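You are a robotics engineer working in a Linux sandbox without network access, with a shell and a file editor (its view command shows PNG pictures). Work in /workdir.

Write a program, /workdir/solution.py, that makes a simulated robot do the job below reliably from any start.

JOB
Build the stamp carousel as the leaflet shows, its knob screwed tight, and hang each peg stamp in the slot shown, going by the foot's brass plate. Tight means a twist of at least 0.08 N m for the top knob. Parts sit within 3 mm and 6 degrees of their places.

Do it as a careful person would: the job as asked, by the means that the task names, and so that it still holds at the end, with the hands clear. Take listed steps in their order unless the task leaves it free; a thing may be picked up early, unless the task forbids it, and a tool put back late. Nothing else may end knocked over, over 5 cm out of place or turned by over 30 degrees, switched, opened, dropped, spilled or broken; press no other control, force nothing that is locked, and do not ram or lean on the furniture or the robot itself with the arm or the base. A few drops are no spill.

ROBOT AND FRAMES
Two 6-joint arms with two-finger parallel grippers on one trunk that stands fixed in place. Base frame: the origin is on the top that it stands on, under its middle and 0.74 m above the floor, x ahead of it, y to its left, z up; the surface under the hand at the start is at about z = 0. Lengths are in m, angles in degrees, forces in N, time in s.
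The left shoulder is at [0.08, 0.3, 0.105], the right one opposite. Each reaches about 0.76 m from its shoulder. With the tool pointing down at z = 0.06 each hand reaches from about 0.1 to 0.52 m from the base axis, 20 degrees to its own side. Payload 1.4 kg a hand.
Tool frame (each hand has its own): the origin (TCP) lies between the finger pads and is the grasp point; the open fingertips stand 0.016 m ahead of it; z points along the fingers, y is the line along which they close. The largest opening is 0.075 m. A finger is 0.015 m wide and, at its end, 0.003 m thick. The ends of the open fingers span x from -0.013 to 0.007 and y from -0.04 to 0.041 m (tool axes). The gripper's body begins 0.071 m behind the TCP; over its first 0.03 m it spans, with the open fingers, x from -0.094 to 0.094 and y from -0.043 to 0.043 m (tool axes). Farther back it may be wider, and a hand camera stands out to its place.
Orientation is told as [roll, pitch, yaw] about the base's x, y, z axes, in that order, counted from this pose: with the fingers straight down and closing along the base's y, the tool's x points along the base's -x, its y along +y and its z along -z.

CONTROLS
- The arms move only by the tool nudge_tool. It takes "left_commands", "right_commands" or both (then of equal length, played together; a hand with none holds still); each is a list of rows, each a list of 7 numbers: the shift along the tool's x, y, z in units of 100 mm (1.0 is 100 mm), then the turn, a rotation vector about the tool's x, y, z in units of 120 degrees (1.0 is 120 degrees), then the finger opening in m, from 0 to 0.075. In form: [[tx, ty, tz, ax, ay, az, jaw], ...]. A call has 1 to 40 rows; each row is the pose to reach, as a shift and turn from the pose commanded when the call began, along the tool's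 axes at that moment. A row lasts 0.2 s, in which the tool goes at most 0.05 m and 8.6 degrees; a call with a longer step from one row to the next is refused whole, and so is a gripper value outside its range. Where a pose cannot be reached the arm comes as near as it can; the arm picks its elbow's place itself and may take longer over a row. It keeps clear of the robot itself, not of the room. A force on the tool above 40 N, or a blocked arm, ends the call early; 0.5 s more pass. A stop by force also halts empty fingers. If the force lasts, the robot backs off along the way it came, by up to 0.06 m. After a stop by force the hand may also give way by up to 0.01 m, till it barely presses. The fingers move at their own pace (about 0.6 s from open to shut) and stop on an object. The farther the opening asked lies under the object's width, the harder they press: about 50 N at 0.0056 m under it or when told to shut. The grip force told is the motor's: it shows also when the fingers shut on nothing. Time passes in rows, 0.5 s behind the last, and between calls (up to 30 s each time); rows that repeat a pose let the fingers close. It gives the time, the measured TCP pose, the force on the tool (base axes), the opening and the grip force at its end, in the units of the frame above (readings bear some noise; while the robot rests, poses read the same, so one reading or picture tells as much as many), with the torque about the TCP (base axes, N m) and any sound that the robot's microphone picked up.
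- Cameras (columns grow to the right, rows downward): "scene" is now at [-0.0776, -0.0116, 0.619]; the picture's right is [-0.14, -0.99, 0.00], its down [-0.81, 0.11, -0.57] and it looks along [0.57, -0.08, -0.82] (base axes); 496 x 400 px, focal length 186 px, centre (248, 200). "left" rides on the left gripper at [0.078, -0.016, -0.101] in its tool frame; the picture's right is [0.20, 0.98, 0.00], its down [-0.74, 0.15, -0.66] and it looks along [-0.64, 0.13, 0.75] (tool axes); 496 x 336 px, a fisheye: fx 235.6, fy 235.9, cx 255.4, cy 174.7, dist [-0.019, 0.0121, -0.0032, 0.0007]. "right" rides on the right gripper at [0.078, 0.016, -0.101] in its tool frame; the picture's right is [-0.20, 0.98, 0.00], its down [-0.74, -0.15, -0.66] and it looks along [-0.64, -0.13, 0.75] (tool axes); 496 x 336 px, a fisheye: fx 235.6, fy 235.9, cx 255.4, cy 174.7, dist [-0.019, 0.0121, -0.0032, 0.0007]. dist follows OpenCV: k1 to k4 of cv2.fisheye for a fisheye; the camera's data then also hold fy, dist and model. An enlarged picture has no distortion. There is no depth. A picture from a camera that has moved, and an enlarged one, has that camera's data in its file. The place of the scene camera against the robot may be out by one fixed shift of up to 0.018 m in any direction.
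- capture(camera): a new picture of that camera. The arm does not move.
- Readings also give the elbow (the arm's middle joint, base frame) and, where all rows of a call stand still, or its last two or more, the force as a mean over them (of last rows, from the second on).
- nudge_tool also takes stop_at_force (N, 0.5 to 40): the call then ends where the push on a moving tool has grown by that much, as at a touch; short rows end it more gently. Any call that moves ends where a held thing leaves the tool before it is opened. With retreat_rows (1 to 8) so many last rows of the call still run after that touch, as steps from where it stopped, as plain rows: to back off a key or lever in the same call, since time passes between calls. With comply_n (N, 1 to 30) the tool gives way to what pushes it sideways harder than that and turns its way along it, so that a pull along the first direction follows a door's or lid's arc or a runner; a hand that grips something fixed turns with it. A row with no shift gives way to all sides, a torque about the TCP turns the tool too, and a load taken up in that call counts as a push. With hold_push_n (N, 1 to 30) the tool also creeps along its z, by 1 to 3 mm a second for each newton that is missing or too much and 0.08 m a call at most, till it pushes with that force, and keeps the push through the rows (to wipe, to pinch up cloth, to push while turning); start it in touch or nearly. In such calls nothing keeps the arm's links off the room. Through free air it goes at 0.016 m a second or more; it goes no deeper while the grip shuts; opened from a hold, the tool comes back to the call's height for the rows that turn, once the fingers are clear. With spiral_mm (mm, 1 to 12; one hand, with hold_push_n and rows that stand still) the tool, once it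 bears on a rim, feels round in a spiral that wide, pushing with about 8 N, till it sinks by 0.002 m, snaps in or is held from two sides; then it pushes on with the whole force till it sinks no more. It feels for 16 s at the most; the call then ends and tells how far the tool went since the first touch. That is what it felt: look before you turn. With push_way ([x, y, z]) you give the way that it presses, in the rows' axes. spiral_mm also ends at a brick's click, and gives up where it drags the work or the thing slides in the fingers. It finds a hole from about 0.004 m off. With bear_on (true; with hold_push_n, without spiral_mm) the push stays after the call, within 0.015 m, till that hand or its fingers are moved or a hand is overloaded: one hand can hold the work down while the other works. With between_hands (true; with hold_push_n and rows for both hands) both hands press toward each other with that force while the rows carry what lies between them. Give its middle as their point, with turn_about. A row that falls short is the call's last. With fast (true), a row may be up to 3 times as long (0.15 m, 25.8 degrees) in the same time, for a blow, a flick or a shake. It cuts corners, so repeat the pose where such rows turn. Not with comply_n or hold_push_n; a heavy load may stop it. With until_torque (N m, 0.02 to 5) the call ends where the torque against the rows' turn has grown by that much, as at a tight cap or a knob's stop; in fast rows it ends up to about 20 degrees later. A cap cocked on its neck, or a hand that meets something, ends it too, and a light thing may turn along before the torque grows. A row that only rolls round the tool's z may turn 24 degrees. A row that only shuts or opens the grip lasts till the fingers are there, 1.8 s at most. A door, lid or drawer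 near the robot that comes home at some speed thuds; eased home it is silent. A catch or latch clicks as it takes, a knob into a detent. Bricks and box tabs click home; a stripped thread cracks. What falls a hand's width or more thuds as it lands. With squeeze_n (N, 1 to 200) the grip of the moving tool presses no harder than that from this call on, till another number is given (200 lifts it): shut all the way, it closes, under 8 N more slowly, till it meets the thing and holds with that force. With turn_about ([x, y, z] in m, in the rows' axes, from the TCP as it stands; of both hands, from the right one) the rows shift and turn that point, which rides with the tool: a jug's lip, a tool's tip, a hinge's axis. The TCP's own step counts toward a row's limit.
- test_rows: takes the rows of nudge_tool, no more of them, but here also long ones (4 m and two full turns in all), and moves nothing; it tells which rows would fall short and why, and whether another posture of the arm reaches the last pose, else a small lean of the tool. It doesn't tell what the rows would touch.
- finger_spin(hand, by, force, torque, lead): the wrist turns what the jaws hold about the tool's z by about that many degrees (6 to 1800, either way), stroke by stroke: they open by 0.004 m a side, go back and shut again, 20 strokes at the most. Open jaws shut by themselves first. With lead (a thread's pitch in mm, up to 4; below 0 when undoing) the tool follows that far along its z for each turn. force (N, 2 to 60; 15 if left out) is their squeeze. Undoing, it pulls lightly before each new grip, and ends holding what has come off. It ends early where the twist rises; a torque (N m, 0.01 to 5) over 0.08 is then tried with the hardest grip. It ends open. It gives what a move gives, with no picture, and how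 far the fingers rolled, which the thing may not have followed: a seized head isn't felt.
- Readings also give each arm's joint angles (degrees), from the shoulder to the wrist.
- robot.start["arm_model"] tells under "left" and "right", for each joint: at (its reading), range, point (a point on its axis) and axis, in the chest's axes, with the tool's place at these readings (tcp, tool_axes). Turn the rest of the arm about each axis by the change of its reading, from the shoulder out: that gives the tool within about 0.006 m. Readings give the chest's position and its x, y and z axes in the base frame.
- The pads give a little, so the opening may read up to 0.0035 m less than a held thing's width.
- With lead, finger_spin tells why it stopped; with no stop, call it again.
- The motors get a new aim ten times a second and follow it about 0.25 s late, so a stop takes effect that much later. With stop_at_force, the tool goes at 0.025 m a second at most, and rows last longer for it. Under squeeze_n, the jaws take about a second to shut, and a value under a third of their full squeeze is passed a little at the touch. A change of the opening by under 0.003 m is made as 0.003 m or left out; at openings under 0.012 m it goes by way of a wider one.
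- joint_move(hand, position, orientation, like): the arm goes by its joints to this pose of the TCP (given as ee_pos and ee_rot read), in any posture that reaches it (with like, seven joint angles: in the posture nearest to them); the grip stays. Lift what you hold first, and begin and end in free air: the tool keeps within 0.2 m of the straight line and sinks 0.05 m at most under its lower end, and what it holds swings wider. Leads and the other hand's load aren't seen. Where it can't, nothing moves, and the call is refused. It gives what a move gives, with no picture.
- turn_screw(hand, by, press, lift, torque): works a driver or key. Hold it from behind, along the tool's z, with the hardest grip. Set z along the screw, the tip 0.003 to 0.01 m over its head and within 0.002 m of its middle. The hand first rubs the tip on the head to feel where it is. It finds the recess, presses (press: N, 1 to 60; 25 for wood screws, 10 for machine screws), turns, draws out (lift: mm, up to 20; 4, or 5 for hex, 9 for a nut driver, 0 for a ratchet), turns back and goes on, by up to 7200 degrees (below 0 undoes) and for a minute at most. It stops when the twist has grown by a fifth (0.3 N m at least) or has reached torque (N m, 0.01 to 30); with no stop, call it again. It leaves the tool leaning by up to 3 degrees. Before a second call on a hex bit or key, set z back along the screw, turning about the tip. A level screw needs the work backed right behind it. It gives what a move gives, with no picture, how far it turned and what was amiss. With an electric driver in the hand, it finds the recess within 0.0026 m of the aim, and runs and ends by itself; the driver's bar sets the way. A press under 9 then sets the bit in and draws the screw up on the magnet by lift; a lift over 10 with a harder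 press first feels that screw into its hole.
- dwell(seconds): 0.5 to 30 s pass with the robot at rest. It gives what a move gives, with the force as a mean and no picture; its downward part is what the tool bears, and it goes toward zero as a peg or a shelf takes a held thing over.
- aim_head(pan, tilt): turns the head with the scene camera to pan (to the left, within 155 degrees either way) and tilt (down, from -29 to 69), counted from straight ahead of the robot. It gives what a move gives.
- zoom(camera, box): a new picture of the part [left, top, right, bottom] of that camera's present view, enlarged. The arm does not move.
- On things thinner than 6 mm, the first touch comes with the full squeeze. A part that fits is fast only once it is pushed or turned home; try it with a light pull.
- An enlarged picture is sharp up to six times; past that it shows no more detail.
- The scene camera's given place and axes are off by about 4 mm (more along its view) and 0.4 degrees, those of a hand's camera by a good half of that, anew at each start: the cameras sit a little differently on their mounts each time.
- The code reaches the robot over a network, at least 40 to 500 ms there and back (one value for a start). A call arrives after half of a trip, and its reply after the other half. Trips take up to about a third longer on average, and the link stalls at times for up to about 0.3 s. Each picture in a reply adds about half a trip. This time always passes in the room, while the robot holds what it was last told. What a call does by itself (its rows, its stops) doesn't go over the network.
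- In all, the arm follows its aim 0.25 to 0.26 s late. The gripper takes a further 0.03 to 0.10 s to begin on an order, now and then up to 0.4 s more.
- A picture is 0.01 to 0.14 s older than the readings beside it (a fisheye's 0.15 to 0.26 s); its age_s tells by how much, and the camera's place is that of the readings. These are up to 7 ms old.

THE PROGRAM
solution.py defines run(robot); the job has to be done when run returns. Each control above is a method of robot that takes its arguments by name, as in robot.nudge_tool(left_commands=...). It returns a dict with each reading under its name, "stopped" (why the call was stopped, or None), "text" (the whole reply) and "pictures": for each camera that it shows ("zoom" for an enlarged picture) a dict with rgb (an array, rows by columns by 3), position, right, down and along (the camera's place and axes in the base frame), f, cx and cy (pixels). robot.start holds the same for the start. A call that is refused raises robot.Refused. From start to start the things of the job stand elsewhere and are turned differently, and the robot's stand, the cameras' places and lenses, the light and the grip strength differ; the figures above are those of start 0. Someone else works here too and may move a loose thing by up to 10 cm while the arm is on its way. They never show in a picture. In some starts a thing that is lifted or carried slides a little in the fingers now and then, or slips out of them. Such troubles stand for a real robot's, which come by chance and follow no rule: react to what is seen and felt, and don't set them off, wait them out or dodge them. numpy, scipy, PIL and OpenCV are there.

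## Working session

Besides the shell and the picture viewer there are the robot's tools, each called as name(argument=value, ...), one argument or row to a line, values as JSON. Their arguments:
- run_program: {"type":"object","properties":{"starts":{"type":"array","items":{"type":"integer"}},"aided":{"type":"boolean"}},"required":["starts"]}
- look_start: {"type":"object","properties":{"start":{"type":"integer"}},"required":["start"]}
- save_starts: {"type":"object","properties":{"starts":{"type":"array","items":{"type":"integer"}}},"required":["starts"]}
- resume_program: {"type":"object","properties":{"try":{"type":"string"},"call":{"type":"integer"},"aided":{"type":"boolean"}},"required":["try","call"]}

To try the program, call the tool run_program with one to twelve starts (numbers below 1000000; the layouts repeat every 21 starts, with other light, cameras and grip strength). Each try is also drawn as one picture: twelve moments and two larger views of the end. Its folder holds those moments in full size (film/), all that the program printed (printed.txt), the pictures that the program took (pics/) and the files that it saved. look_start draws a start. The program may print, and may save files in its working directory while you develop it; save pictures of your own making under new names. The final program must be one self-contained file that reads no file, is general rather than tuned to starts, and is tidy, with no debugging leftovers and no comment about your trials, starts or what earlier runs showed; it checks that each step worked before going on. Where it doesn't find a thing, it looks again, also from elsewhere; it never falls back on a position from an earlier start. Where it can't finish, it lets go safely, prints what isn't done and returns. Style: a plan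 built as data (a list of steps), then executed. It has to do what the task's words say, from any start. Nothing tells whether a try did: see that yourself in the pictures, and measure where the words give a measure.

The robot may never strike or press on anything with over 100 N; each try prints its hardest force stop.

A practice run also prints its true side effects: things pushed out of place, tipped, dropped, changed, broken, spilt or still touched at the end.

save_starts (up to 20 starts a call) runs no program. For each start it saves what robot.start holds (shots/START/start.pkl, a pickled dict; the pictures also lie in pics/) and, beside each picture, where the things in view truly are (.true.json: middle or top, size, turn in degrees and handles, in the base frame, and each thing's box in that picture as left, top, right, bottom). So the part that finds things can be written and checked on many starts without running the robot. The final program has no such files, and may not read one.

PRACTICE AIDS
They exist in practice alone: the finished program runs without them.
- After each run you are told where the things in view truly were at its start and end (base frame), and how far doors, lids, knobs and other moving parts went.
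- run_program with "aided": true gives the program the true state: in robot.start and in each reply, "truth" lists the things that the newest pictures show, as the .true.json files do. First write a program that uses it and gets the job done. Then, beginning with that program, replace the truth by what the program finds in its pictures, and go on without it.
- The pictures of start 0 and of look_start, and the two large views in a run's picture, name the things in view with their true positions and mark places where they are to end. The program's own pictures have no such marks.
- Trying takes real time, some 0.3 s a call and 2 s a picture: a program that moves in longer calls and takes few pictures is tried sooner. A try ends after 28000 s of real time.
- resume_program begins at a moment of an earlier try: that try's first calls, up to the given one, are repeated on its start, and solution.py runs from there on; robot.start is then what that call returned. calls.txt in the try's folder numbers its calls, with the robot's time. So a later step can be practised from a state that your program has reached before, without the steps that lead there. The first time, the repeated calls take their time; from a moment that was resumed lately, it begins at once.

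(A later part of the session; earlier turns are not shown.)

View /workdir/runs/036_start43/film.png

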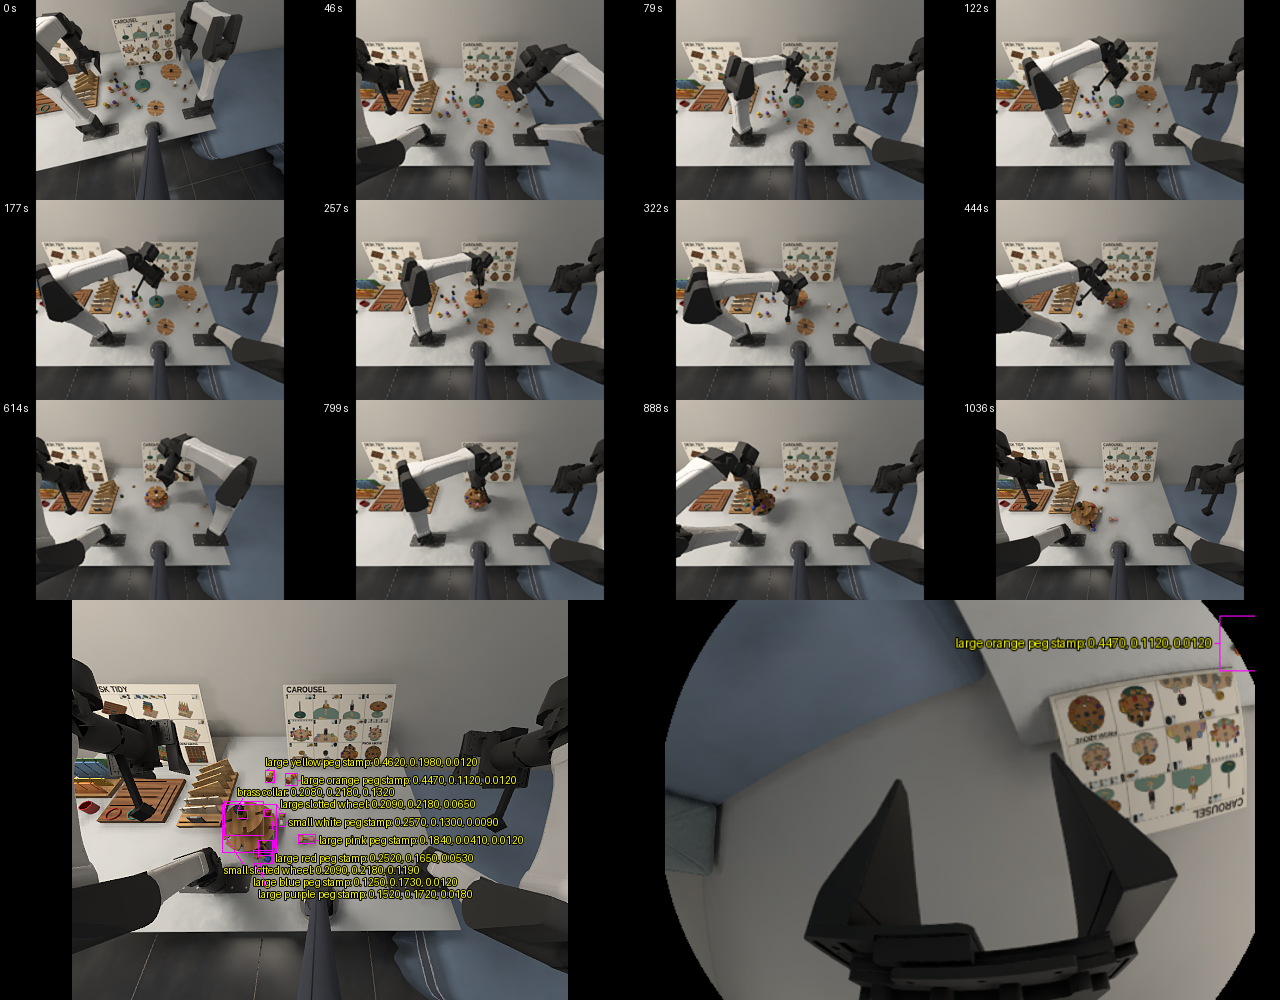

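```bash
cd /workdir && cat src/m_work.py
```

```text
# ---------------------------------------------------------------- handling the parts

SQUEEZE = 25
SLOT_LIFT, THREAD_PITCH = 6.5 * MM, 1 * MM
# The twist at which a stroke of the knob ends, well over the 0.08 N m that count as tight.
TWIST = 0.15
# Doubt (mm, degrees) of a part's place in the fingers, and of a stamp's in its slot.
HELD, HUNG = (0.9, 0.4, 0.9, 0.8, 1.5, 0.8), (1.2, 1.2, 0.3, 1.5, 1.5, 0)


class Worker(Looker):
    """Takes and fits the parts. Each way of fitting has a second half that tells how the part sits, as `peer` does."""

    # -- taking and putting down

    def reach_round(self, part, grip, spin, opening):
        """Puts the open fingers round a part where it rests or is held out. Tells whether the part is there."""
        world, arm = self.world, grip.arm

        def goal(up):
            return grip.tool(world.pose(part), spin).shifted(up * (world.pose(part).axis if part.held else UP))

        height = 0.03 if part.mounted else grip.hover if part.loose else HOVER
        self.hover(arm, goal(height), opening)
        arm.way_back = [goal(height)]
        self.glide(arm, goal(height - 0.006), goal(0.016))
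        seen = self.peer(arm, part, world.pose(part)(part.middle * UP), 0.075)
        if part.loose and not seen:
            world.lose(part)
        if not part.known or seen is False:
            return False
        self.glide(arm, goal(0), pace=0.008)
        self.settle(arm, goal(0), 1.2 * MM)
        if part.kind == 'collar' and part.loose and grip.from_above:
            self.glide(arm, goal(-3 * MM), pace=0.003)
        return True

    def shut_on(self, part, grip):
        self.set_jaw(grip.arm, 0.0, squeeze_n=SQUEEZE)
        if abs(grip.arm.opening - grip.width + 1 * MM) > 3 * MM:
            if part.loose:
                self.world.lose(part)
            raise Trouble(f'{part.name} is not in the fingers')
        grip.arm.held_width = grip.arm.opening

    def grasp(self, part, grip, spin, opening):
        """Closes the fingers on a part, which centres it between them."""
        if not self.reach_round(part, grip, spin, opening):
            raise Trouble(f'{part.name} is not under the hand')
        self.shut_on(part, grip)
        held = grip.arm.pose.inverse() @ self.world.pose(part) @ Pose(grip.pivot * UP)
        centred = Pose(held.p * [1, 0, 1], turn_onto(held.axis, held.axis * ([0, 1, 0] if grip.by_ends else [1, 0, 1])) @ held.R)
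        self.world.put(part, grip.arm, centred @ Pose(-grip.pivot * UP), HELD, grip.pivot)

    def take(self, part, pick):
        """Takes a part off the table."""
        arm = pick.grip.arm
        self.grasp(part, pick.grip, pick.spin, pick.grip.wide)
        lifts = [0.003 * UP, pick.way_out + 0.003 * UP] * int(pick.way_out.any()) + [pick.way_out + HOVER * UP]
        arm.way_back = [arm.pose.shifted(lifts[-1])]
        self.glide(arm, *[arm.pose.shifted(lift) for lift in lifts])

    def grip_on(self, part):
        """The grip in which a part is held."""
        return Grip(part.parent, part, self.world.local(part).inverse(), part.parent.opening + 1 * MM)

    def grip_at(self, part, seat):
        """The easiest grip and turn for a part that is on its seat."""
        choice = choose_turn(seat, [grip_from_above(arm, part, tilt * DEG) for arm in self.arms for tilt in seat.tilts])
        if not choice:
            raise Trouble(f'{part.name} is out of reach')
        return choice

    def watch_hold(self, part, point, sure):
        """Measures how the part sits in the fingers, and what lies round the point. Unless `sure`, an unclear sight will do."""
        world, arm = self.world, part.parent
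        world.unsettle(part, 0.6, 0.05, 0.6, 0.2, 1, 0.2)
        if part.keyed:
            world.measure(world.capture(arm.name))
        seen = self.peer(arm, part, point)
        if seen or seen is None and not sure:
            return True
        world.unsettle(part, 4, 0.3, 4, 1, 10, 1)
        world.measure(world.capture(arm.name))
        return bool(self.peer(arm, part, point))

    def check_hold(self, part, point, sure=True):
        if not self.watch_hold(part, point, sure):
            raise Trouble(f'{part.name} is not seen in the fingers')

    def goal(self, part, parent, place, turn):
        """The tool's pose that brings the held part to a place on the parent."""
        return self.world.pose(parent) @ place @ Pose(R=rot_z(turn)) @ self.world.local(part).inverse()

    def let_go(self, grip, rise):
        """Opens the fingers and lifts the hand."""
        self.set_jaw(grip.arm, grip.ajar)
        grip.arm.way_back = [grip.arm.pose.shifted(rise * UP)]
        self.back_out(grip.arm)

    def nudge_foot(self, amount):
        """Notes that a touch may have moved the foot by so many millimetres and degrees."""
        self.world.unsettle(self.world.foot, amount, amount, 0, 0, 0, amount)

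    def off_seat(self, part, seat):
        return norm(self.world.local(part)(part.pivot * UP) - seat.home(part.pivot * UP))

    def put_down(self, part, seat, grip, turn):
        """Sets a part on the table."""
        world, arm = self.world, grip.arm

        def goal(up):
            return self.goal(part, None, seat.home.shifted(up * UP), turn)

        self.travel(arm, goal(FLIGHT_FLOOR))
        self.look(arm)
        self.watch_hold(part, world.pose(part)(part.middle * UP), True)
        arm.way_back = [goal(FLIGHT_FLOOR)]
        self.glide(arm, goal(0.01))
        self.glide(arm, goal(-2 * MM), pace=0.004)
        world.lay(part, seat.home @ Pose(R=rot_z(turn)), 2, 3)
        self.let_go(grip, grip.hover)
        self.look(arm)

    def pass_over(self, part, seat):
        """Passes a part that was picked up toppled to the other hand. Tells whether there was a way to."""
        world, held = self.world, self.grip_on(part)
        choice = OtherHand(world, part, seat).choose(held)
        if choice:
            pose, grip, spin = choice
            self.park(grip.arm)
            self.travel(held.arm, held.tool(pose, 0))
            self.watch_hold(part, world.pose(part)(part.middle * UP), True)
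            world.unsettle(part, 1.5, 1.5, 1.5, 1, 1, 1)
            self.grasp(part, grip, spin, grip.wide)
            world.unsettle(part, 1, 0, 1, 1, 2, 1)
            self.set_jaw(held.arm, held.ajar)
            self.back_out(grip.arm)
            self.park(held.arm)
        return bool(choice)

    def push_carousel(self, part):
        """Slides the carousel a little off a part that lies under its rim, with shut fingers. Tells whether there was a way to."""
        world = self.world
        push = choose_push(world, part)
        if push:
            arm, tool, way = push
            beside, over = tool.shifted(-STAND_OFF * way), tool.shifted(HOVER * UP - STAND_OFF * way)
            self.hover(arm, over, 1 * MM)
            arm.way_back = [beside, over]
            self.glide(arm, beside)
            try:
                behind = self.glide(arm, tool.shifted(0.7 * PUSH * way), pace=0.003)
                self.glide(arm, tool.shifted((PUSH + min(behind, 0.015)) * way), pace=0.003)
            finally:
                world.foot.rest = world.foot.rest.shifted(max(0, way @ (arm.pose.p - tool.p)) * way)
                self.nudge_foot(4)
            self.back_out(arm)
            self.survey()
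        return bool(push)

    # -- the spindle

    def bring_to_spindle(self, part, turn):
        """Brings a part just over the spindle's top."""
        self.travel(part.parent, self.goal(part, self.world.foot, Pose((SPINDLE_TOP + 0.016) * UP), turn))
        self.look(part.parent)
        self.check_hold(part, self.world.pose(self.world.foot)((SPINDLE_TOP + 0.004) * UP))
        self.glide(part.parent, self.goal(part, self.world.foot, Pose((SPINDLE_TOP + 0.005) * UP), turn))

    def lower_on_spindle(self, part, turn, start, end, slack, pace):
        """Lines a part up with the spindle at one height and lowers it toward another, till it stays behind by less than `slack`."""
        world, arm = self.world, part.parent

        def goal(height):
            return self.goal(part, world.foot, Pose(height * UP), turn)

        for _ in range(4):
            arm.way_back = [goal(SPINDLE_TOP + 0.016)]
            self.nudge_foot(0.2)
            self.check_hold(part, world.pose(world.foot)((start + 0.004) * UP), sure=False)
            self.settle(arm, goal(start), vec(0.6, 0.6, 2) * MM)
            if self.glide(arm, goal(end), pace=pace) < slack:
                return
            self.glide(arm, goal(start))
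        raise Trouble(f'{part.name} does not go onto the spindle')

    def thread(self, part, seat, grip, turn):
        """Slides a collar, sleeve or wheel down the spindle."""
        world, arm, lowest = self.world, grip.arm, seat.lowest(grip)
        self.bring_to_spindle(part, turn)
        stages = np.maximum(SPINDLE_TOP + vec(5, -7, -22) * MM, lowest)
        for start, end in zip(stages, stages[1:]):
            self.lower_on_spindle(part, turn, start, end, 3 * MM, 0.004)
        if lowest < stages[-1] - 4 * MM and self.glide(arm, self.goal(part, world.foot, Pose(lowest * UP), turn), pace=0.008) > 4 * MM:
            raise Trouble(f'{part.name} sticks on the spindle')
        self.nudge_foot(0.6)
        world.put(part, world.foot, seat.home, (0.5, 0.5, 1, 0.5, 0.5, 3) if part.keyed else (0.3, 0.3, 1, 0.3, 0.3, 0))
        self.let_go(grip, max(0.02, SPINDLE_TOP + 0.03 - arm.pose.p[2]))

    def confirm_threaded(self, part, seat, arm):
        self.world.measure(self.world.capture(arm.name))
        seen = self.peer(arm, part, self.world.pose(part)(part.middle * UP))
        return seen and bool(self.world.local(part).p[2] < seat.height + 2.8 * MM)

    # -- the slots

    def check_slot(self, part, seat, sure):
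        self.world.unsettle(seat.parent, 0.1, 0.1, 0, 0.2, 0.2, 0.3)
        self.check_hold(part, self.world.pose(part)((seat.neck - 0.006) * UP), sure)

    def hang(self, part, seat, grip, turn):
        """Slides a stamp into its slot and lets it down on its head."""
        arm, mouth = grip.arm, seat.rim + 3 * MM

        def goal(out, up=SLOT_LIFT):
            return self.goal(part, seat.parent, seat.at(out, up), turn)

        self.travel(arm, goal(seat.entry, HOVER))
        self.look(arm)
        self.check_slot(part, seat, sure=True)
        arm.way_back = [goal(seat.entry, HOVER)]
        self.glide(arm, goal(seat.entry, HOVER - 0.006), goal(seat.entry), goal(mouth))
        for _ in range(4):
            arm.way_back = [goal(seat.entry), goal(seat.entry, HOVER)]
            self.check_slot(part, seat, sure=False)
            self.settle(arm, goal(mouth), vec(2, 0.55, 2.5) * MM, seat.axes)
            if self.glide(arm, goal(seat.rim - 8 * MM), pace=0.004) < 3 * MM:
                return self.lodge(part, seat, grip, turn)
            self.glide(arm, goal(mouth))
        raise Trouble(f'{part.name} does not go into its slot')

    def lodge(self, part, seat, grip, turn):
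        """Takes a stamp along its slot till it meets the end, turns the wheel square to the foot with it, and leaves it hanging."""
        world, arm, wheel = self.world, grip.arm, seat.parent

        def goal(out, up=4.5 * MM):
            return self.goal(part, wheel, seat.at(out, up), turn)

        arm.way_back = [goal(seat.entry, SLOT_LIFT), goal(seat.entry, HOVER)]
        for beyond in vec(4.5, 8.5, 12.5) * MM:
            self.glide(arm, goal(-beyond), pace=0.004)
            end = (arm.pose.p - goal(0).p) @ seat.axes[:, 0]
            if end + beyond > 2.3 * MM:
                break
        if end > 6 * MM:
            raise Trouble(f'{part.name} sticks in its slot')
        wheel.rest = Pose(R=rot_z(-np.clip(azimuth(world.local(wheel).R[:, 0]), -4 * DEG, 4 * DEG))) @ wheel.rest
        self.glide(arm, goal(end, 0.3 * MM), pace=0.003)
        self.nudge_foot(0.4)
        world.unsettle(wheel, 0.2, 0.2, 0, 0.8, 0.8, 1.5)
        world.put(part, wheel, seat.home, HUNG, seat.neck)
        self.let_go(grip, HOVER)

    def confirm_hung(self, part, seat, arm):
        """Looks how the stamp hangs, and takes it to the slot's end if it hangs short of that."""
        world = self.world
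        sighting = world.zoom(arm.name, world.pose(part)(seat.neck * UP), 0.085)
        seen = world.measure(sighting).get(part.name)
        for out in vec(5, 10, 15) * MM:
            if not seen:
                with world.supposing():
                    world.put(part, seat.parent, seat.at(out, 0), HUNG, seat.neck)
                    tally, pose = world.fit_alone(sighting, part)
                if tally.likeness > 0.7 and tally.found > 15:
                    world.put(part, seat.parent, pose, HUNG, seat.neck)
                    seen = True
        if not seen or self.off_seat(part, seat) < 2 * MM:
            return seen
        grip, turn = self.grip_at(part, seat)
        self.grasp(part, grip, turn, grip.ajar)
        self.glide(grip.arm, grip.arm.pose.shifted(4 * MM * UP), pace=0.003)
        self.lodge(part, seat, grip, 0.0)
        return None

    # -- the knob

    def twist(self, grip, pose, turn, by, pace=0.012):
        """Turns the gripped knob clockwise. Tells whether the twist rose to its limit."""
        aims = self.aims_along(grip.arm, [grip.arc(pose, turn, turn - by)], pace)
        stopped = self.play(grip.arm, aims, until_torque=TWIST)
        if stopped and 'torque' not in stopped:
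            raise Trouble(stopped)
        return bool(stopped)

    def depth_on_stud(self, part):
        """How far the held knob has sunk over the stud's tip."""
        self.check_hold(part, self.world.pose(part).p, sure=False)
        place = (self.world.pose(self.world.foot).inverse() @ self.world.pose(part)).p
        if place[2] > SPINDLE_TOP - 0.8 * MM or norm(place[:2]) > 3.5 * MM:
            raise Trouble('the knob has missed the stud')
        return SPINDLE_TOP - place[2]

    def start_knob(self, part, seat, grip, turn):
        """Sets the knob on the stud and turns it to and fro under a light push, till a stroke forward leaves it well sunk."""
        world, pressed = self.world, SPINDLE_TOP - 7.5 * MM
        self.bring_to_spindle(part, turn)
        self.lower_on_spindle(part, turn, SPINDLE_TOP + 4 * MM, pressed, 7 * MM, 0.002)
        self.depth_on_stud(part)
        grip.arm.way_back.insert(0, grip.arm.pose)
        for aside in [0 * UP] + [2 * MM * level(angle) for angle in SPINS[::9]]:
            grip, axis = self.grip_on(part), world.pose(world.foot).shifted(pressed * UP + aside)
            if aside.any():
                self.follow(grip.arm, [grip.arc(axis, turn - STROKE, turn)], pace=0.012)
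            self.twist(grip, axis, turn, STROKE)
            self.nudge_foot(0.3)
            depth = self.depth_on_stud(part)
            if depth > 2.3 * MM:
                world.put(part, world.foot, Pose((SPINDLE_TOP - depth) * UP), (0.2, 0.2, 1, 0, 0, 0))
                return self.let_go(grip, 0.03)
        raise Trouble('the knob does not sink onto the stud')

    def tighten(self, part, seat, arm):
        """Screws the knob down stroke by stroke, till it is on its seat and a second, slow stroke meets the twist too."""
        world, stops, snug = self.world, 0, False
        grip, turn = self.grip_at(part, seat)
        if not self.reach_round(part, grip, turn, grip.wide):
            return False
        for count in range(45):
            self.shut_on(part, grip)
            push = 4 * MM if world.local(part).p[2] > SPINDLE_TOP - 4.2 * MM else 1 * MM
            stopped = self.twist(grip, world.pose(part).shifted(-push * UP), turn, *((20 * DEG, 0.003) if snug else (STROKE,)))
            self.nudge_foot(1.5 if stopped else 0.3)
            if stopped and snug:
                self.let_go(grip, 0.03)
                return True
            self.set_jaw(grip.arm, grip.wide)
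            self.follow(grip.arm, [grip.arc(world.pose(part), grip.spin_on(world.pose(part)), turn)])
            if not stopped and not snug:
                part.rest = part.rest.shifted(-THREAD_PITCH * STROKE / (2 * np.pi) * UP)
            if stopped or count % 3 == 2:
                world.unsettle(part, 0, 0, 0.7, 0, 0, 0)
                if self.peer(grip.arm, part, world.pose(part).p) is False:
                    return False
            snug, stops = stopped and self.off_seat(part, seat) < 2.7 * MM, stops + stopped
            if stops > 4:
                break
        raise Trouble('the knob does not come tight on its seat')
```

```bash
cd /workdir && cat src/k_moves.py src/l_look.py
```

```text
# ---------------------------------------------------------------- moving

SETTLED = np.repeat([1.5 * MM, 0.6 * DEG], 3)


def row(command, aim, jaw):
    twist = command.twist_to(aim)
    return [float(v) for v in (*(twist[:3] @ command.R / 0.1), *(twist[3:] @ command.R / (120 * DEG)), jaw)]


class Mover:
    """Moves the arms by their true poses."""

    def __init__(self, world):
        self.world, self.arms = world, list(world.arms.values())

    def load(self, arm):
        return next((part for part in self.world.parts.values() if part.held and part.parent is arm), None)

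    def other(self, arm):
        return self.arms[arm is self.arms[0]]

    def bulk(self, arm, opening=0):
        """Balls for a hand as it is now, with its load, or opened farther."""
        part = self.load(arm)
        return hand_balls(arm, max(arm.opening, opening), part and (part, self.world.local(part)))

    def play(self, arm, aims, **options):
        """Plays aims, poses as the robot should come to read them, as rows. Returns why it was stopped, if it was."""
        before, commands = arm.reading, [aim.nudged(-arm.droop) for aim in aims]
        rows = [row(arm.command, command, arm.jaw) for command in commands]
        reply = self.world.call('nudge_tool', **{arm.name + '_commands': rows}, **options)
        stopped = reply['stopped'] or ('the arm fell short of a pose' if 'out of reach' in reply['text'] else None)
        arm.command = arm.reading.nudged(-arm.droop) if stopped else commands[-1]
        gone = before.twist_to(arm.reading)
        self.world.belief.fade(arm.name + ' play', 0.95 * np.exp(-norm(gone[:3]) / 0.1 - norm(gone[3:]) / (30 * DEG)), PLAY)
        part = self.load(arm)
        if part and stopped:
            self.world.call('dwell', seconds=1.0)
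        if part and arm.opening < arm.held_width - 5 * MM:
            self.world.lose(part)
            arm.way_back = [arm.pose.shifted(HOVER * UP)]
            raise Trouble(f'{part.name} has slipped out of the fingers')
        return stopped

    def aims_along(self, arm, legs, pace):
        """Aims that take the tool along legs (lists of true poses), pausing after each. `pace` is a row's length."""
        aims, q, lag, turn_pace = [arm.aim], arm.joints, arm.lag, 7.5 * DEG * min(1, pace / 0.012)
        for leg in legs:
            joints = [arm.joints_for(pose) for pose in leg]
            if min(joint_margin(angles) for angles in joints) < -0.5 * DEG:
                raise Trouble('a pose is out of reach')
            if abs(joints[-1][0] - q[0]) > 0.04 * DEG:
                lag = -np.sign(joints[-1][0] - q[0]) * BACKLASH
            poses = aims[-1:] + [arm.chain(angles + vec(arm.lag - lag, 0, 0, 0, 0, 0))[0] for angles in joints]
            steps = [a.twist_to(b) for a, b in zip(poses, poses[1:])]
            total = np.r_[0, np.cumsum([max(norm(step[:3]) / pace, norm(step[3:]) / turn_pace, 1e-6) for step in steps])]
            for at in np.linspace(0, total[-1], int(np.ceil(total[-1])) + 1)[1:]:
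                k = min(np.searchsorted(total, at), len(steps)) - 1
                aims.append(poses[k].nudged(steps[k] * (at - total[k]) / (total[k + 1] - total[k])))
            aims.append(aims[-1])
            q = joints[-1]
        return aims[1:] + aims[-1:]

    def follow(self, arm, legs, pace=0.03, free=False):
        """Takes the tool along legs and learns how far it rests from its command; in `free` air a large miss counts in full."""
        aims = self.aims_along(arm, legs, pace)
        for first in range(0, len(aims), 40):
            stopped = self.play(arm, aims[first:first + 40])
            if stopped:
                raise Trouble(stopped)
        miss = arm.aim.twist_to(arm.reading)
        if norm(miss[:3]) > 12 * MM and arm.force > 12:
            arm.way_back = arm.way_back or [arm.pose.shifted(HOVER * UP)]
            raise Trouble('the hand has met something')
        arm.droop += 0.45 * miss.clip(-SETTLED, SETTLED) + free * (miss - miss.clip(-1.5 * SETTLED, 1.5 * SETTLED))

    def glide(self, arm, *goals, pace=0.012):
        """Straight moves from goal to goal. Returns how far the tool stays behind the last."""
        stops = [arm.pose, *goals]
        way = unit(stops[-1].p - stops[-2].p)
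        self.follow(arm, [line(a, b) for a, b in zip(stops, stops[1:])], pace)
        return way @ (goals[-1].p - arm.pose.p)

    def settle(self, arm, goal, within, axes=np.eye(3)):
        """Corrects the tool till it is within these distances of the goal along these axes."""
        for _ in range(3):
            miss = arm.pose.twist_to(goal)
            if np.all(np.abs(miss[:3] @ axes) < within) and norm(miss[3:]) < 1.2 * DEG:
                break
            self.glide(arm, goal, pace=0.006)

    def set_jaw(self, arm, opening, **options):
        arm.jaw = opening
        self.play(arm, [arm.aim] * 3, **options)

    def way_to(self, arm, goal, opening=0):
        """The legs of a way to a pose that is clear of all things, or None."""
        balls, other, detour = self.bulk(arm, opening), self.other(arm), self.parking(arm)
        space = Space(self.world, balls=placed(self.bulk(other), other.pose))
        legs = route(space, arm, arm.pose, goal, balls)
        if legs is None:
            halves = [route(space, arm, start, end, balls) for start, end in ((arm.pose, detour), (detour, goal))]
            legs = None if None in halves else halves[0] + halves[1]
        return legs

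    def travel(self, arm, goal, opening=0):
        arm.target, legs = goal, self.way_to(arm, goal, opening)
        if legs is None:
            raise Trouble('there is no clear way')
        arm.jaw, arm.way_back = opening or arm.jaw, []
        if legs:
            self.follow(arm, legs, free=True)

    def back_out(self, arm):
        """Leaves a tight place by the way that was noted for it, first letting go of what is not to be carried."""
        if arm.jaw == 0 and not self.load(arm):
            self.set_jaw(arm, min(arm.opening + 0.01, OPEN))
        way, arm.way_back = arm.way_back, []
        joints = [raised(arm, pose.shifted(-1 * MM * UP), pose.p[2]) for pose in way]
        way = [arm.pose_at(q) for q in joints if q is not None]
        if way:
            self.glide(arm, *way, pace=0.008)

    def parking(self, arm):
        """Where a hand waits: out at its side, but with a load well over the table."""
        place = vec(0.28, 0.23, 0.2) if self.load(arm) else vec(0.22, 0.36, 0.25)
        return Pose(place * [1, arm.side, 1], tool_axes(10 * DEG * arm.side, 35 * DEG))

    def parked(self, arm):
        return norm(arm.pose.p - self.parking(arm).p) < 0.02

    def park(self, arm):
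        """Takes a hand to where it waits. The other one goes first if it is in the way."""
        if not self.parked(arm):
            if self.way_to(arm, self.parking(arm)) is None:
                self.travel(self.other(arm), self.parking(self.other(arm)))
            self.travel(arm, self.parking(arm))

    def park_both(self):
        for arm in sorted(self.arms, key=lambda arm: (len(arm.mishaps), abs(arm.pose.p[1]))):
            self.park(arm)
# ---------------------------------------------------------------- looking

# Places from which the left hand's camera overlooks the table: x, y, z, yaw, tilt. The right hand's are mirrored.
LOOKOUTS = ((0.24, 0.22, 0.19, -45, 18), (0.39, 0.18, 0.19, -80, 29), (0.36, 0.09, 0.21, 10, 26), (0.23, 0.02, 0.19, -10, 22), (0.21, 0.12, 0.18, -85, 18))


class Looker(Mover):
    """Keeps track of where the parts are. `steady` holds those that were looked for anew and found where they had been."""

    def __init__(self, world):
        super().__init__(world)
        self.steady = set()

    def seek(self, sighting):
        """Looks in a picture for the parts whose place is not known, and closer where a hand's wide view leaves a doubt."""
        world, missing = self.world, self.world.unknown()
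        leads = Finder(world, sighting, WORK_AREA).find(missing, 0.7) if missing else {}
        for part, point in leads.items() if sighting.camera != 'scene' else ():
            self.seek_near(sighting.camera, part, point, 0.68)
        refound = [part for part in missing if part.known and part.last_place is not None]
        self.steady = self.steady - set(missing) | {part for part in refound if norm(world.pose(part).p - part.last_place) < 4 * MM}

    def seek_near(self, camera, part, point, least):
        """Looks for one part in an enlarged picture of one place."""
        sighting = self.world.zoom(camera, point, 0.13)
        Finder(self.world, sighting, point[:2, None] + vec(-0.045, 0.045)).find([part], least)

    def review(self, sighting):
        """Learns from a picture and seeks the loose parts that have left their places. Returns those."""
        world = self.world
        seen = world.measure(sighting)
        built = [seen.get(part.name) for part in world.parts.values() if part.mounted or part is world.foot]
        seen['foot'] = any(built) or False not in built
        gone = [part for part in world.parts.values() if part.loose and seen.get(part.name) is False and part not in self.steady]
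        for part in gone:
            world.lose(part)
        if gone:
            self.seek(sighting)
        return [part for part in gone if part not in self.steady]

    def look(self, arm):
        """A look round before the hand goes in among the parts."""
        moved = self.review(self.world.capture(arm.name))
        if moved:
            raise Trouble(' and '.join(part.name for part in moved) + ' not found in its place')

    def hover(self, arm, tool, opening):
        """Brings one open hand to a pose, with the other out of the way unless it holds something out, and looks round."""
        if not self.load(self.other(arm)):
            self.park(self.other(arm))
        self.travel(arm, tool, opening)
        self.look(arm)

    def peer(self, arm, part, point, width=0.085):
        """A close look at a point. Tells whether the part is where it is thought to be: True, False, or None for unclear."""
        return self.world.measure(self.world.zoom(arm.name, point, width)).get(part.name)

    def lookouts(self):
        """Arms and poses from which their cameras overlook the table, and then the places under the large wheel's rim."""
        world = self.world
        for arm, (x, y, z, yaw, tilt) in product(self.arms, LOOKOUTS):
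            pose = Pose([x, y * arm.side, z], tool_axes(yaw * arm.side * DEG, tilt * DEG))
            if Space(world).gaps(pose, hand_balls(arm, OPEN)).min() > 15 * MM and joint_margin(arm.joints_for(pose)) > DEG:
                yield arm, pose
        if world.parts['lwheel'].mounted and world.foot.known:
            yield from filter(None, (self.viewpoint(world.pose(world.foot).p + 0.075 * level(angle) + 0.013 * UP) for angle in SPINS[2::4]))

    def look_from(self, arm, pose):
        self.park(self.other(arm))
        self.travel(arm, pose, OPEN)
        return self.world.capture(arm.name)

    def get_ready(self):
        """Finds the parts, and learns where the cameras and hands truly are."""
        world = self.world
        world.call('aim_head', pan=0, tilt=55)
        self.park_both()
        world.capture('scene')
        self.seek(world.panorama())
        for part in world.parts.values():
            if part.known:
                world.lay(part, world.pose(part), 2.5, 1.5)
        world.belief.reset('scene', SCENE_DOUBT, world.belief.x[world.belief.at['scene']])
        for arm, pose in self.lookouts():
            sighting = self.look_from(arm, pose)
            world.measure(sighting, ['rim 1', 'rim -1'])
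            world.measure(sighting)
            self.seek(sighting)
        self.survey()
        if not world.foot.known:
            raise Trouble('the foot is not found')
        world.fence = fence_around([world.pose(part).p[:2] for part in world.parts.values() if part.known])

    def survey(self):
        """Looks over the table from the head, and from the hands as long as a part is missing."""
        self.park_both()
        sighting = self.world.panorama()
        self.review(sighting)
        self.seek(sighting)
        if not any(part.keyed for part in self.world.unknown()):
            self.world.clutter = Finder(self.world, sighting, WORK_AREA).clutter()
        for arm, pose in self.lookouts() if self.world.unknown() else ():
            if not self.load(arm):
                sighting = self.look_from(arm, pose)
                self.world.measure(sighting)
                self.seek(sighting)
                if not self.world.unknown():
                    break
        self.park_both()

    def viewpoint(self, point, without=()):
        """An arm and a pose from which its camera has a close and free sight of a point near the table, or None."""
        space, options = Space(self.world, without), []
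        for arm, yaw, back, tilt in product(self.arms, SPINS[::2], (0, 0.04, 0.08), (22, 44)):
            tool = Pose(point + 0.075 * UP - back * level(yaw), tool_axes(yaw, tilt * DEG))
            cost = unease(arm, [(space, tool, hand_balls(arm, OPEN))]) + 6 * space.screening(tool(arm.mount.p), point)
            options.append((cost + back / 0.02 + tilt / 10, arm, tool))
        cost, *view = min(options, key=lambda option: option[0])
        return view if cost < np.inf else None

    def examine(self, part):
        """Looks closely at a part on the table where its pose is open to doubt."""
        world, middle = self.world, self.world.pose(part)(part.middle * UP)
        view = self.viewpoint(middle, [part])
        if not view:
            raise Trouble(f'{part.name} is out of reach')
        arm, tool = view
        self.hover(arm, tool, OPEN)
        if part.name == 'lwheel':
            return self.square_hole(arm, part)
        middle = world.pose(part)(part.middle * UP)
        world.lose(part)
        self.seek_near(arm.name, part, middle, 0.62)
        if not part.known:
            raise Trouble(f'{part.name} is not under the hand')
        self.steady.add(part)

    def square_hole(self, arm, wheel):
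        """Looks which way the wheel's square hole is turned; eight slots leave that open by 45 degrees."""
        world, top = self.world, DIM[wheel.name]['h'] * MM
        sighting = world.zoom(arm.name, world.pose(wheel)(top * UP), 0.05)
        world.measure(sighting)
        camera = world.camera(arm.name, sighting.view, world.belief.x)[0]
        ring = np.array([circle(radius * MM, top, 64) for radius in (4.7, 5.0, 5.3)])
        light = sample(sighting.image, sighting.view.project((camera.inverse() @ world.pose(wheel))(ring))).mean((0, 2))
        if light @ np.cos(4 * np.arange(64) * 2 * np.pi / 64) < 0:
            wheel.rest = wheel.rest @ Pose(R=rot_z(np.pi / 4))
```

```bash
cd /workdir && sed -n 505,595p runs/036_start43/dev.txt | cut -c1-260
```

```text
467 move left 3 t=742.5 at=[321.7  26.5 146.7] miss=[-0.3  1.  -0.8  0.1  0.1 -0.1] w=34.4 F=[-0.6, 0.6, -0.7] T=[-0.02, -0.01, -0.01]  
468 move left 6 t=744.3 at=[323.5  25.7 178.2] miss=[-2.1  0.7 -1.6  0.4  0.4 -0.1] w=34.4 F=[-0.6, 0.6, -0.5] T=[-0.02, 0.0, -0.05]  
469 see left full n=158 low= dtool=[ 0.  -0.   0.3  0.1 -0.   0. ]
470 see left zoom n=366 low= dtool=[ 0.1 -0.1 -0.2  0.   0.1  0. ]
DONE the upper collar off [-0.5 -0.3  0.4] [0.  0.2 0. ] wheel [ 0.  -0.1  0.4] calls 23 real 27 cpu 2
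CHECKPOINT 471 the upper collar
===== knob left tilt 34 spin 320 cost 3.5/2.8 at [369.5 289.8   0. ] out [0. 0. 0.]
472 move left 26 t=752.3 at=[367.5 283.7  77.2] miss=[ 1.7 -0.7 -0.6 -0.1  0.3 -0.2] w=41.4 F=[0.6, 0.7, -0.1] T=[0.01, 0.02, -0.01]  
473 see left full n=20 low= dtool=[ 0.4  0.1  0.3  0.  -0.1 -0. ]
474 move left 7 t=754.6 at=[368.9 282.5  42.5] miss=[ 0.2 -0.  -0.5  0.  -0.   0.3] w=41.4 F=[0.3, 0.9, 0.7] T=[0.01, 0.02, 0.0]  
475 see left zoom n=90 low= dtool=[ 0.5  0.   1.   0.1 -0.  -0. ]
476 move left 5 t=756.5 at=[369.4 282.5  25.5] miss=[-0.3 -0.7  0.4 -0.1  0.   0.2] w=41.4 F=[-0.3, -0.4, 0.3] T=[0.02, -0.02, 0.01]  
477 move left 3 t=758.4 at=[369.4 282.1  24.7] miss=[-0.2 -0.2  1.   0.2 -0.1 -0.1] w=24.6 F=[-0.5, -0.3, 0.7] T=[-0.05, 0.0, 0.01]  
478 move left 6 t=760.2 at=[369.2 282.1  62. ] miss=[-0.  -0.   2.4  0.  -0.1  0. ] w=24.6 F=[-0.6, 0.0, -0.3] T=[-0.02, -0.01, -0.04]  
479 move left 23 t=765.6 at=[318.3  25.1 186.2] miss=[-0.2 -0.6 -0.   0.1 -0.1 -0.3] w=24.6 F=[-0.9, -0.5, 0.8] T=[0.01, -0.01, -0.02]  
480 see left full n=163 low= dtool=[-0.4 -0.1 -0.3  0.1  0.1 -0. ] held knob 1.00/12 off=[-0.1 -0.1  0.1  0.1  0.9 -0.1] onfoot=[  0.7  -0.5 161.1] lean=[-1.1  0. ]
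481 see left zoom n=359 low= dtool=[ 0.2 -0.  -0.3  0.   0.  -0. ] held knob 0.95/42 off=[-0.5  0.1  0.9  0.2  2.4 -0.2] onfoot=[ -0.4  -0.3 160.4] lean=[-2.7  0.2]
482 move left 3 t=767.7 at=[316.6  24.6 174.8] miss=[ 0.1 -0.1  1.  -0.  -0.3 -0.1] w=24.6 F=[-0.8, 0.1, 0.3] T=[0.02, 0.01, -0.01]  
483 see left zoom n=313 low= dtool=[ 0.4  0.2  0.1  0.1 -0.   0. ] held knob 0.95/43 off=[-0.7  0.1  1.5  0.1  2.3 -0.1] onfoot=[ -1.2  -0.4 149.7] lean=[-0.1  0.2]
484 move left 3 t=769.3 at=[316.3  24.2 174.3] miss=[-0.5  0.1  0.9 -0.2 -0.1 -0.2] w=24.6 F=[0.9, 0.0, 0.1] T=[0.03, 0.03, -0.04]  
485 move left 8 t=771.5 at=[317.   24.6 167. ] miss=[-1.2 -0.3 -3.4  0.2  0.7  0.1] w=24.4 F=[-1.2, 1.0, 3.1] T=[0.03, 0.02, -0.03]  
486 see left zoom n=284 low= dtool=[ 0.   0.   0.4  0.  -0.   0. ] held knob 0.90/40 off=[-0.4  0.1  1.7  0.3  5.  -0.3] onfoot=[ -1.4   0.  142.1] lean=[-1.9 -0.1]
487 move left 16 t=778.6 at=[327.   33.2 165.4] miss=[ 0.7  2.  -2.1  0.6 -0.3 -0.8] w=24.5 F=[-1.1, 2.7, 2.6] T=[-0.01, 0.03, -0.01]  
488 see left zoom n=232 low= dtool=[ 0.2 -0.1  0.5 -0.2  0.2  0.1] held knob 0.97/31 off=[-1.   0.   2.2  0.5  5.5 -0.4] onfoot=[  1.4   3.3 141.2] lean=[-0.7 -0.3]
PRINT the knob: the knob has missed the stud
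489 move left 26 t=784.8 at=[305.2  30.  175.4] miss=[12.  -4.7 11.2 -1.6 -3.5  0.7] w=24.4 F=[-0.7, 1.3, -12.6] T=[-0.04, -0.02, 0.04]  
PRINT the knob: the hand has met something
490 move left 8 t=787.1 at=[296.5  32.1 206.2] miss=[ 8.7 -2.2  9.3 -0.8 -3.1  0.5] w=24.3 F=[-0.6, 1.0, -12.8] T=[-0.1, 0.03, 0.02]  
PRINT the knob: the hand has met something
491 move left 7 t=789.1 at=[288.   33.6 237.5] miss=[ 8.5 -1.5  8.9 -1.3 -3.3  0.5] w=24.3 F=[-0.7, 0.5, -12.6] T=[-0.05, 0.06, 0.02]  
PRINT the knob: the hand has met something
492 move left 7 t=791.1 at=[277.8  37.9 264.7] miss=[10.2 -4.3 13.2 -2.6 -3.9  0.8] w=24.2 F=[0.2, 1.0, -11.0] T=[0.0, 0.09, 0.03]  
493 move left 6 t=793.0 at=[302.4  15.  177.7] miss=[12.1  5.3  9.3  1.  -3.8  0.6] w=24.2 F=[0.1, -0.8, -11.3] T=[-0.14, 0.13, 0.0]  
494 see left full n=46 low=lwheel:0.34/19,swheel:0.39/21,purple:0.26/8,pink:0.07/9!,brown:0.21/7,black:0.47/9,white:0.11/12!,collar2:0.54/16 dtool=[ 0.5 -0.  -0.1 -0.  -0.  -0. ] held knob 0.93/10 off=[-0.6  0.   2.2  0.5  5.8 -0.5] onfoot=[ 14.    3.8 151.7] 
495 see left zoom n=78 low=swheel:0.11/62,brown:0.08/24!,black:0.21/36!,grey:0.05/12!,white:0.00/20!,collar2:0.29/54 dtool=[ 0.  0. -0. -0. -0.  0.] held knob 0.92/45 off=[-0.5  0.   3.1  0.6  2.9 -0.6] onfoot=[ 13.6   3.8 150.9] lean=[-1.4 -0.2]
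496 move left 4 t=796.8 at=[314.9  18.8 174.9] miss=[ 0.2  1.7  2.4  0.4 -0.9  0.3] w=24.2 F=[0.3, -1.0, -11.0] T=[-0.14, 0.14, 0.02]  
497 see left zoom n=87 low=swheel:0.03/67!,black:0.12/33!,grey:0.00/12!,white:0.00/15!,collar2:0.23/68! dtool=[ 0.4 -0.   0.1  0.  -0.  -0. ] held knob 0.94/42 off=[-0.6  0.   3.2  0.6  2.3 -0.6] onfoot=[  0.1   1.9 148.5] lean=[-0.3 -0.2]
498 move left 3 t=799.3 at=[314.2  19.7 174.6] miss=[ 0.1  0.1  1.9 -0.1 -0.5 -0.1] w=24.2 F=[-0.4, 0.7, -12.9] T=[-0.11, 0.09, 0.01]  
499 move left 3 t=800.5 at=[314.9  20.1 174.4] miss=[ 0.1  0.4  2.1  0.1 -0.4  0.2] w=24.2 F=[0.0, -1.5, -10.4] T=[-0.11, 0.12, 0.03]  
500 move left 3 t=801.8 at=[314.9  20.2 174.9] miss=[-0.6 -0.4  1.6  0.1 -0.3  0.1] w=24.2 F=[-0.1, -1.2, -12.0] T=[-0.11, 0.1, 0.0]  
501 move left 8 t=804.0 at=[317.4  23.6 170.2] miss=[-2.5 -3.1 -5.3 -0.   1.5 -0.2] w=24.2 F=[0.3, -1.4, -3.0] T=[-0.23, 0.06, 0.02]  
502 see left zoom n=112 low=swheel:0.20/58,brown:0.00/21,black:0.08/35!,grey:0.00/12!,white:0.03/26! dtool=[-0.2 -1.2 -0.5 -0.1  0.  -0. ] held knob 0.89/42 off=[ 0.1  0.   3.1  0.6  5.6 -0.7] onfoot=[ -2.2  -0.9 143.1] lean=[-1.9 -0.9]
503 move left 16 t=810.9 at=[325.1  43.9 168.6] miss=[-2.2 -5.9 -3.4 -1.2  1.2 -1.4] w=24.4 F=[-1.1, -0.5, -6.7] T=[-0.04, 0.25, 0.0]  
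504 see left zoom n=43 low=swheel:0.09/69!,brown:0.09/23,grey:0.03/25!,white:0.13/25!,collar2:0.17/35 dtool=[ 0. -0. -0.  0. -0. -0.] held knob 0.86/29 off=[ 0.   0.   3.   0.7  5.7 -0.6] onfoot=[ -3.8  -7.4 142.2] lean=[1.4 1.1]
PRINT the knob: the knob has missed the stud
505 move left 27 t=817.9 at=[315.2  21.8 189.6] miss=[ 0.1 -1.3 -1.2 -0.1  0.2  0.2] w=24.3 F=[-0.1, 1.1, -11.6] T=[-0.02, 0.09, 0.02]  
506 move left 15 t=821.6 at=[437.6 212.9 152.4] miss=[-58.7   9.4 -65.1   4.1  20.1  -1.5] w=24.8 F=[-1.3, 0.8, 18.8] T=[-0.04, -0.07, 0.01]  
PRINT the knob: the hand has met something
507 move left 18 t=825.8 at=[426.5 216.4 171. ] miss=[10.9 -3.4 21.6 -1.2 -4.3 -0.2] w=24.8 F=[-2.1, -0.4, -9.1] T=[-0.14, -0.1, 0.01]  
508 move left 9 t=828.3 at=[440.8 208.5 149.1] miss=[-60.8   5.6 -62.4   3.2  21.3  -4.8] w=26.9 F=[-1.0, 1.2, 22.5] T=[0.09, -0.14, -0.05]  
PRINT the knob: the hand has met something
509 move left 18 t=833.0 at=[429.9 210.9 170.5] miss=[10.6 -3.3 19.  -2.5 -4.4  2.1] w=24.8 F=[0.6, 0.4, -11.1] T=[0.1, 0.18, -0.02]  
510 move left 11 t=835.9 at=[430.  208.8 145.7] miss=[-50.5  15.6 -58.2   5.5  17.5   0.1] w=24.8 F=[-1.9, -2.1, 16.9] T=[-0.2, -0.09, -0.01]  
PRINT the knob: the hand has met something
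511 move left 17 t=840.0 at=[417.  214.4 161. ] miss=[13.  -4.6 24.9 -1.3 -5.  -1.2] w=24.8 F=[1.1, -0.5, -11.4] T=[0.03, 0.08, -0.04]  
512 move left 10 t=842.6 at=[429.8 212.5 143.1] miss=[-49.9   1.7 -56.1   1.4  18.5  -3.5] w=26.0 F=[-11.4, -2.0, 26.3] T=[0.26, -0.21, 0.08]  
PRINT the knob: the hand has met something
513 move left 17 t=846.7 at=[421.3 213.4 169.2] miss=[ 8.3 -1.5 14.2 -1.5 -3.5  1.6] w=24.8 F=[-1.1, -0.8, -11.7] T=[0.02, 0.05, 0.0]  
514 move left 6 t=848.5 at=[425.4 208.6 141.2] miss=[-46.8   9.6 -54.    3.6  16.8  -1.6] w=25.0 F=[-7.9, -1.1, 21.7] T=[0.27, -0.24, 0.04]  
PRINT the knob: the hand has met something
515 move left 16 t=852.4 at=[414.1 212.2 160.5] miss=[11.2 -3.6 21.  -1.7 -4.1  0.5] w=24.8 F=[-0.9, 0.7, -12.1] T=[0.03, 0.0, -0.02]  
PRINT the knob: the hand has met something
516 move left 8 t=854.6 at=[404.7 214.5 184.4] miss=[ 9.4 -2.3 16.2 -1.  -2.7  0.5] w=24.8 F=[-0.6, 0.0, -12.4] T=[0.02, -0.02, -0.01]  
PRINT the knob: the hand has met something
FAILED the knob calls 45 real 380 cpu 7
CHECKPOINT 517 the knob
518 move left 8 t=858.0 at=[396.3 216.5 211.2] miss=[ 8.4 -2.1 13.5 -0.7 -2.4  0.3] w=24.8 F=[-0.8, 0.7, -12.8] T=[0.04, 0.0, -0.01]  
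PRINT clearing the hands: the hand has met something
519 move left 7 t=860.1 at=[389.1 218.8 241.4] miss=[ 7.3 -1.8  9.9 -0.5 -1.9  0.3] w=24.8 F=[-0.3, -0.1, -12.7] T=[0.03, -0.04, 0.02]  
PRINT clearing the hands: the hand has met something
520 move left 7 t=862.1 at=[383.2 219.8 273.8] miss=[ 6.  -0.6  7.8 -0.5 -1.8  0.1] w=24.8 F=[-1.7, 0.7, -12.7] T=[-0.06, -0.01, 0.01]  
521 move left 9 t=864.6 at=[430.6 212.2 144.1] miss=[-51.8  10.1 -56.8   4.7  18.1  -1.6] w=24.8 F=[-3.1, 0.9, 15.6] T=[-0.05, -0.09, -0.01]  
522 move left 10 t=867.2 at=[274.2 233.1 199.9] miss=[ 5.7 -3.1  0.2 -0.4 -0.4  0.1] w=24.9 F=[-0.5, 0.7, -12.0] T=[-0.04, 0.03, 0.01]  
PRINT clearing the hands: the hand has met something
524 move left 8 t=868.7 at=[319.1 221.5 153.6] miss=[ 58.4   3.5 -65.    0.4  -5.6 -20.5] w=24.8 F=[2.6, 0.0, -5.6] T=[0.07, 0.03, -0.01] stopped in row 5 (left hand): the force on the tool passed its limit at 40 N (the readings are from after the stop); the c
525 move left 5 t=872.0 at=[269.5 232.7 196. ] miss=[10.4 -2.7  4.3 -0.7 -4.8  0.4] w=24.8 F=[0.2, 0.3, -11.4] T=[-0.04, 0.09, 0.01]  
PRINT clearing the hands: stopped in row 5 (left hand): the force on the tool passed its limit at 40 N (the readings are from after the stop); the commanded pose is now the measured one
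526 move left 8 t=874.2 at=[417.6 206.9 128.7] miss=[-38.2  17.5 -41.2   6.3  16.   -0.7] w=24.4 F=[0.5, -2.3, 17.0] T=[0.03, 0.57, 0.19]  
527 move left 10 t=876.9 at=[276.6 231.1 195.7] miss=[ 3.4 -1.1  4.4 -0.6 -0.9  0.4] w=24.0 F=[0.5, -0.1, -11.2] T=[-0.03, -0.01, 0.02]  
PRINT clearing the hands: the hand has met something
529 move left 8 t=879.4 at=[407.3 199.  136.2] miss=[-28.   25.4 -48.8   9.7  13.3  -1.6] w=22.4 F=[-6.4, 0.5, 12.0] T=[0.32, 0.98, 0.15] stopped in row 8 (left hand): the force on the tool passed its limit at 45 N (the readings are from after the stop); the c
530 move left 8 t=883.2 at=[280.5 234.5 209.6] miss=[-0.6 -4.5 -9.3 -2.3 -4.8  0.4] w=21.8 F=[-1.0, 1.3, -11.7] T=[-0.04, -0.2, 0.03]  
PRINT clearing the hands: stopped in row 8 (left hand): the force on the tool passed its limit at 45 N (the readings are from after the stop); the commanded pose is now the measured one
531 move left 8 t=885.5 at=[396.3 217.7 117.5] miss=[-17.    6.7 -29.8   4.7  12.6  -0.4] w=20.0 F=[-5.0, -0.6, 21.9] T=[0.2, 1.02, 0.13]  
532 move left 9 t=888.0 at=[283.9 232.3 204.2] miss=[-4.  -2.3 -4.2 -1.2  0.9 -0.5] w=18.9 F=[0.2, -0.3, -10.8] T=[0.11, -0.72, -0.04]  
PRINT clearing the hands: knob has slipped out of the fingers
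533 move left 3 t=889.4 at=[287.8 230.3 208.3] miss=[-7.8 -0.3 -8.4 -0.4  2.5 -0.4] w=28.9 F=[-0.1, 0.5, -1.2] T=[0.0, 0.02, 0.01]  ['heard: thud, thud, thud, thud']
534 move left 8 t=891.6 at=[303.7 229.4 252.9] miss=[-19.7   2.9  -8.9  -0.    3.4  -0.6] w=28.9 F=[-0.3, -0.3, -1.9] T=[0.02, 0.02, 0.02]  
535 move left 8 t=893.9 at=[245.3 358.3 279.3] miss=[-25.4   1.9 -29.6  -0.3   3.2  -0.5] w=28.9 F=[-0.1, -0.1, 0.3] T=[0.02, 0.0, 0.01]  
541 see scene zoom n=1 low=foot:0.00/8!,lwheel:0.01/69!,swheel:0.00/46!,red:0.00/26!,orange:0.00/17!,yellow:0.00/7!,blue:0.00/10!,purple:0.00/21!,pink:0.00/27!,brown:0.00/15!,black:0.00/13!,grey:0.00/10!,white:0.00/8,collar2:0.00/29!
find scene zoom foot:0.04 knob:0.57
```

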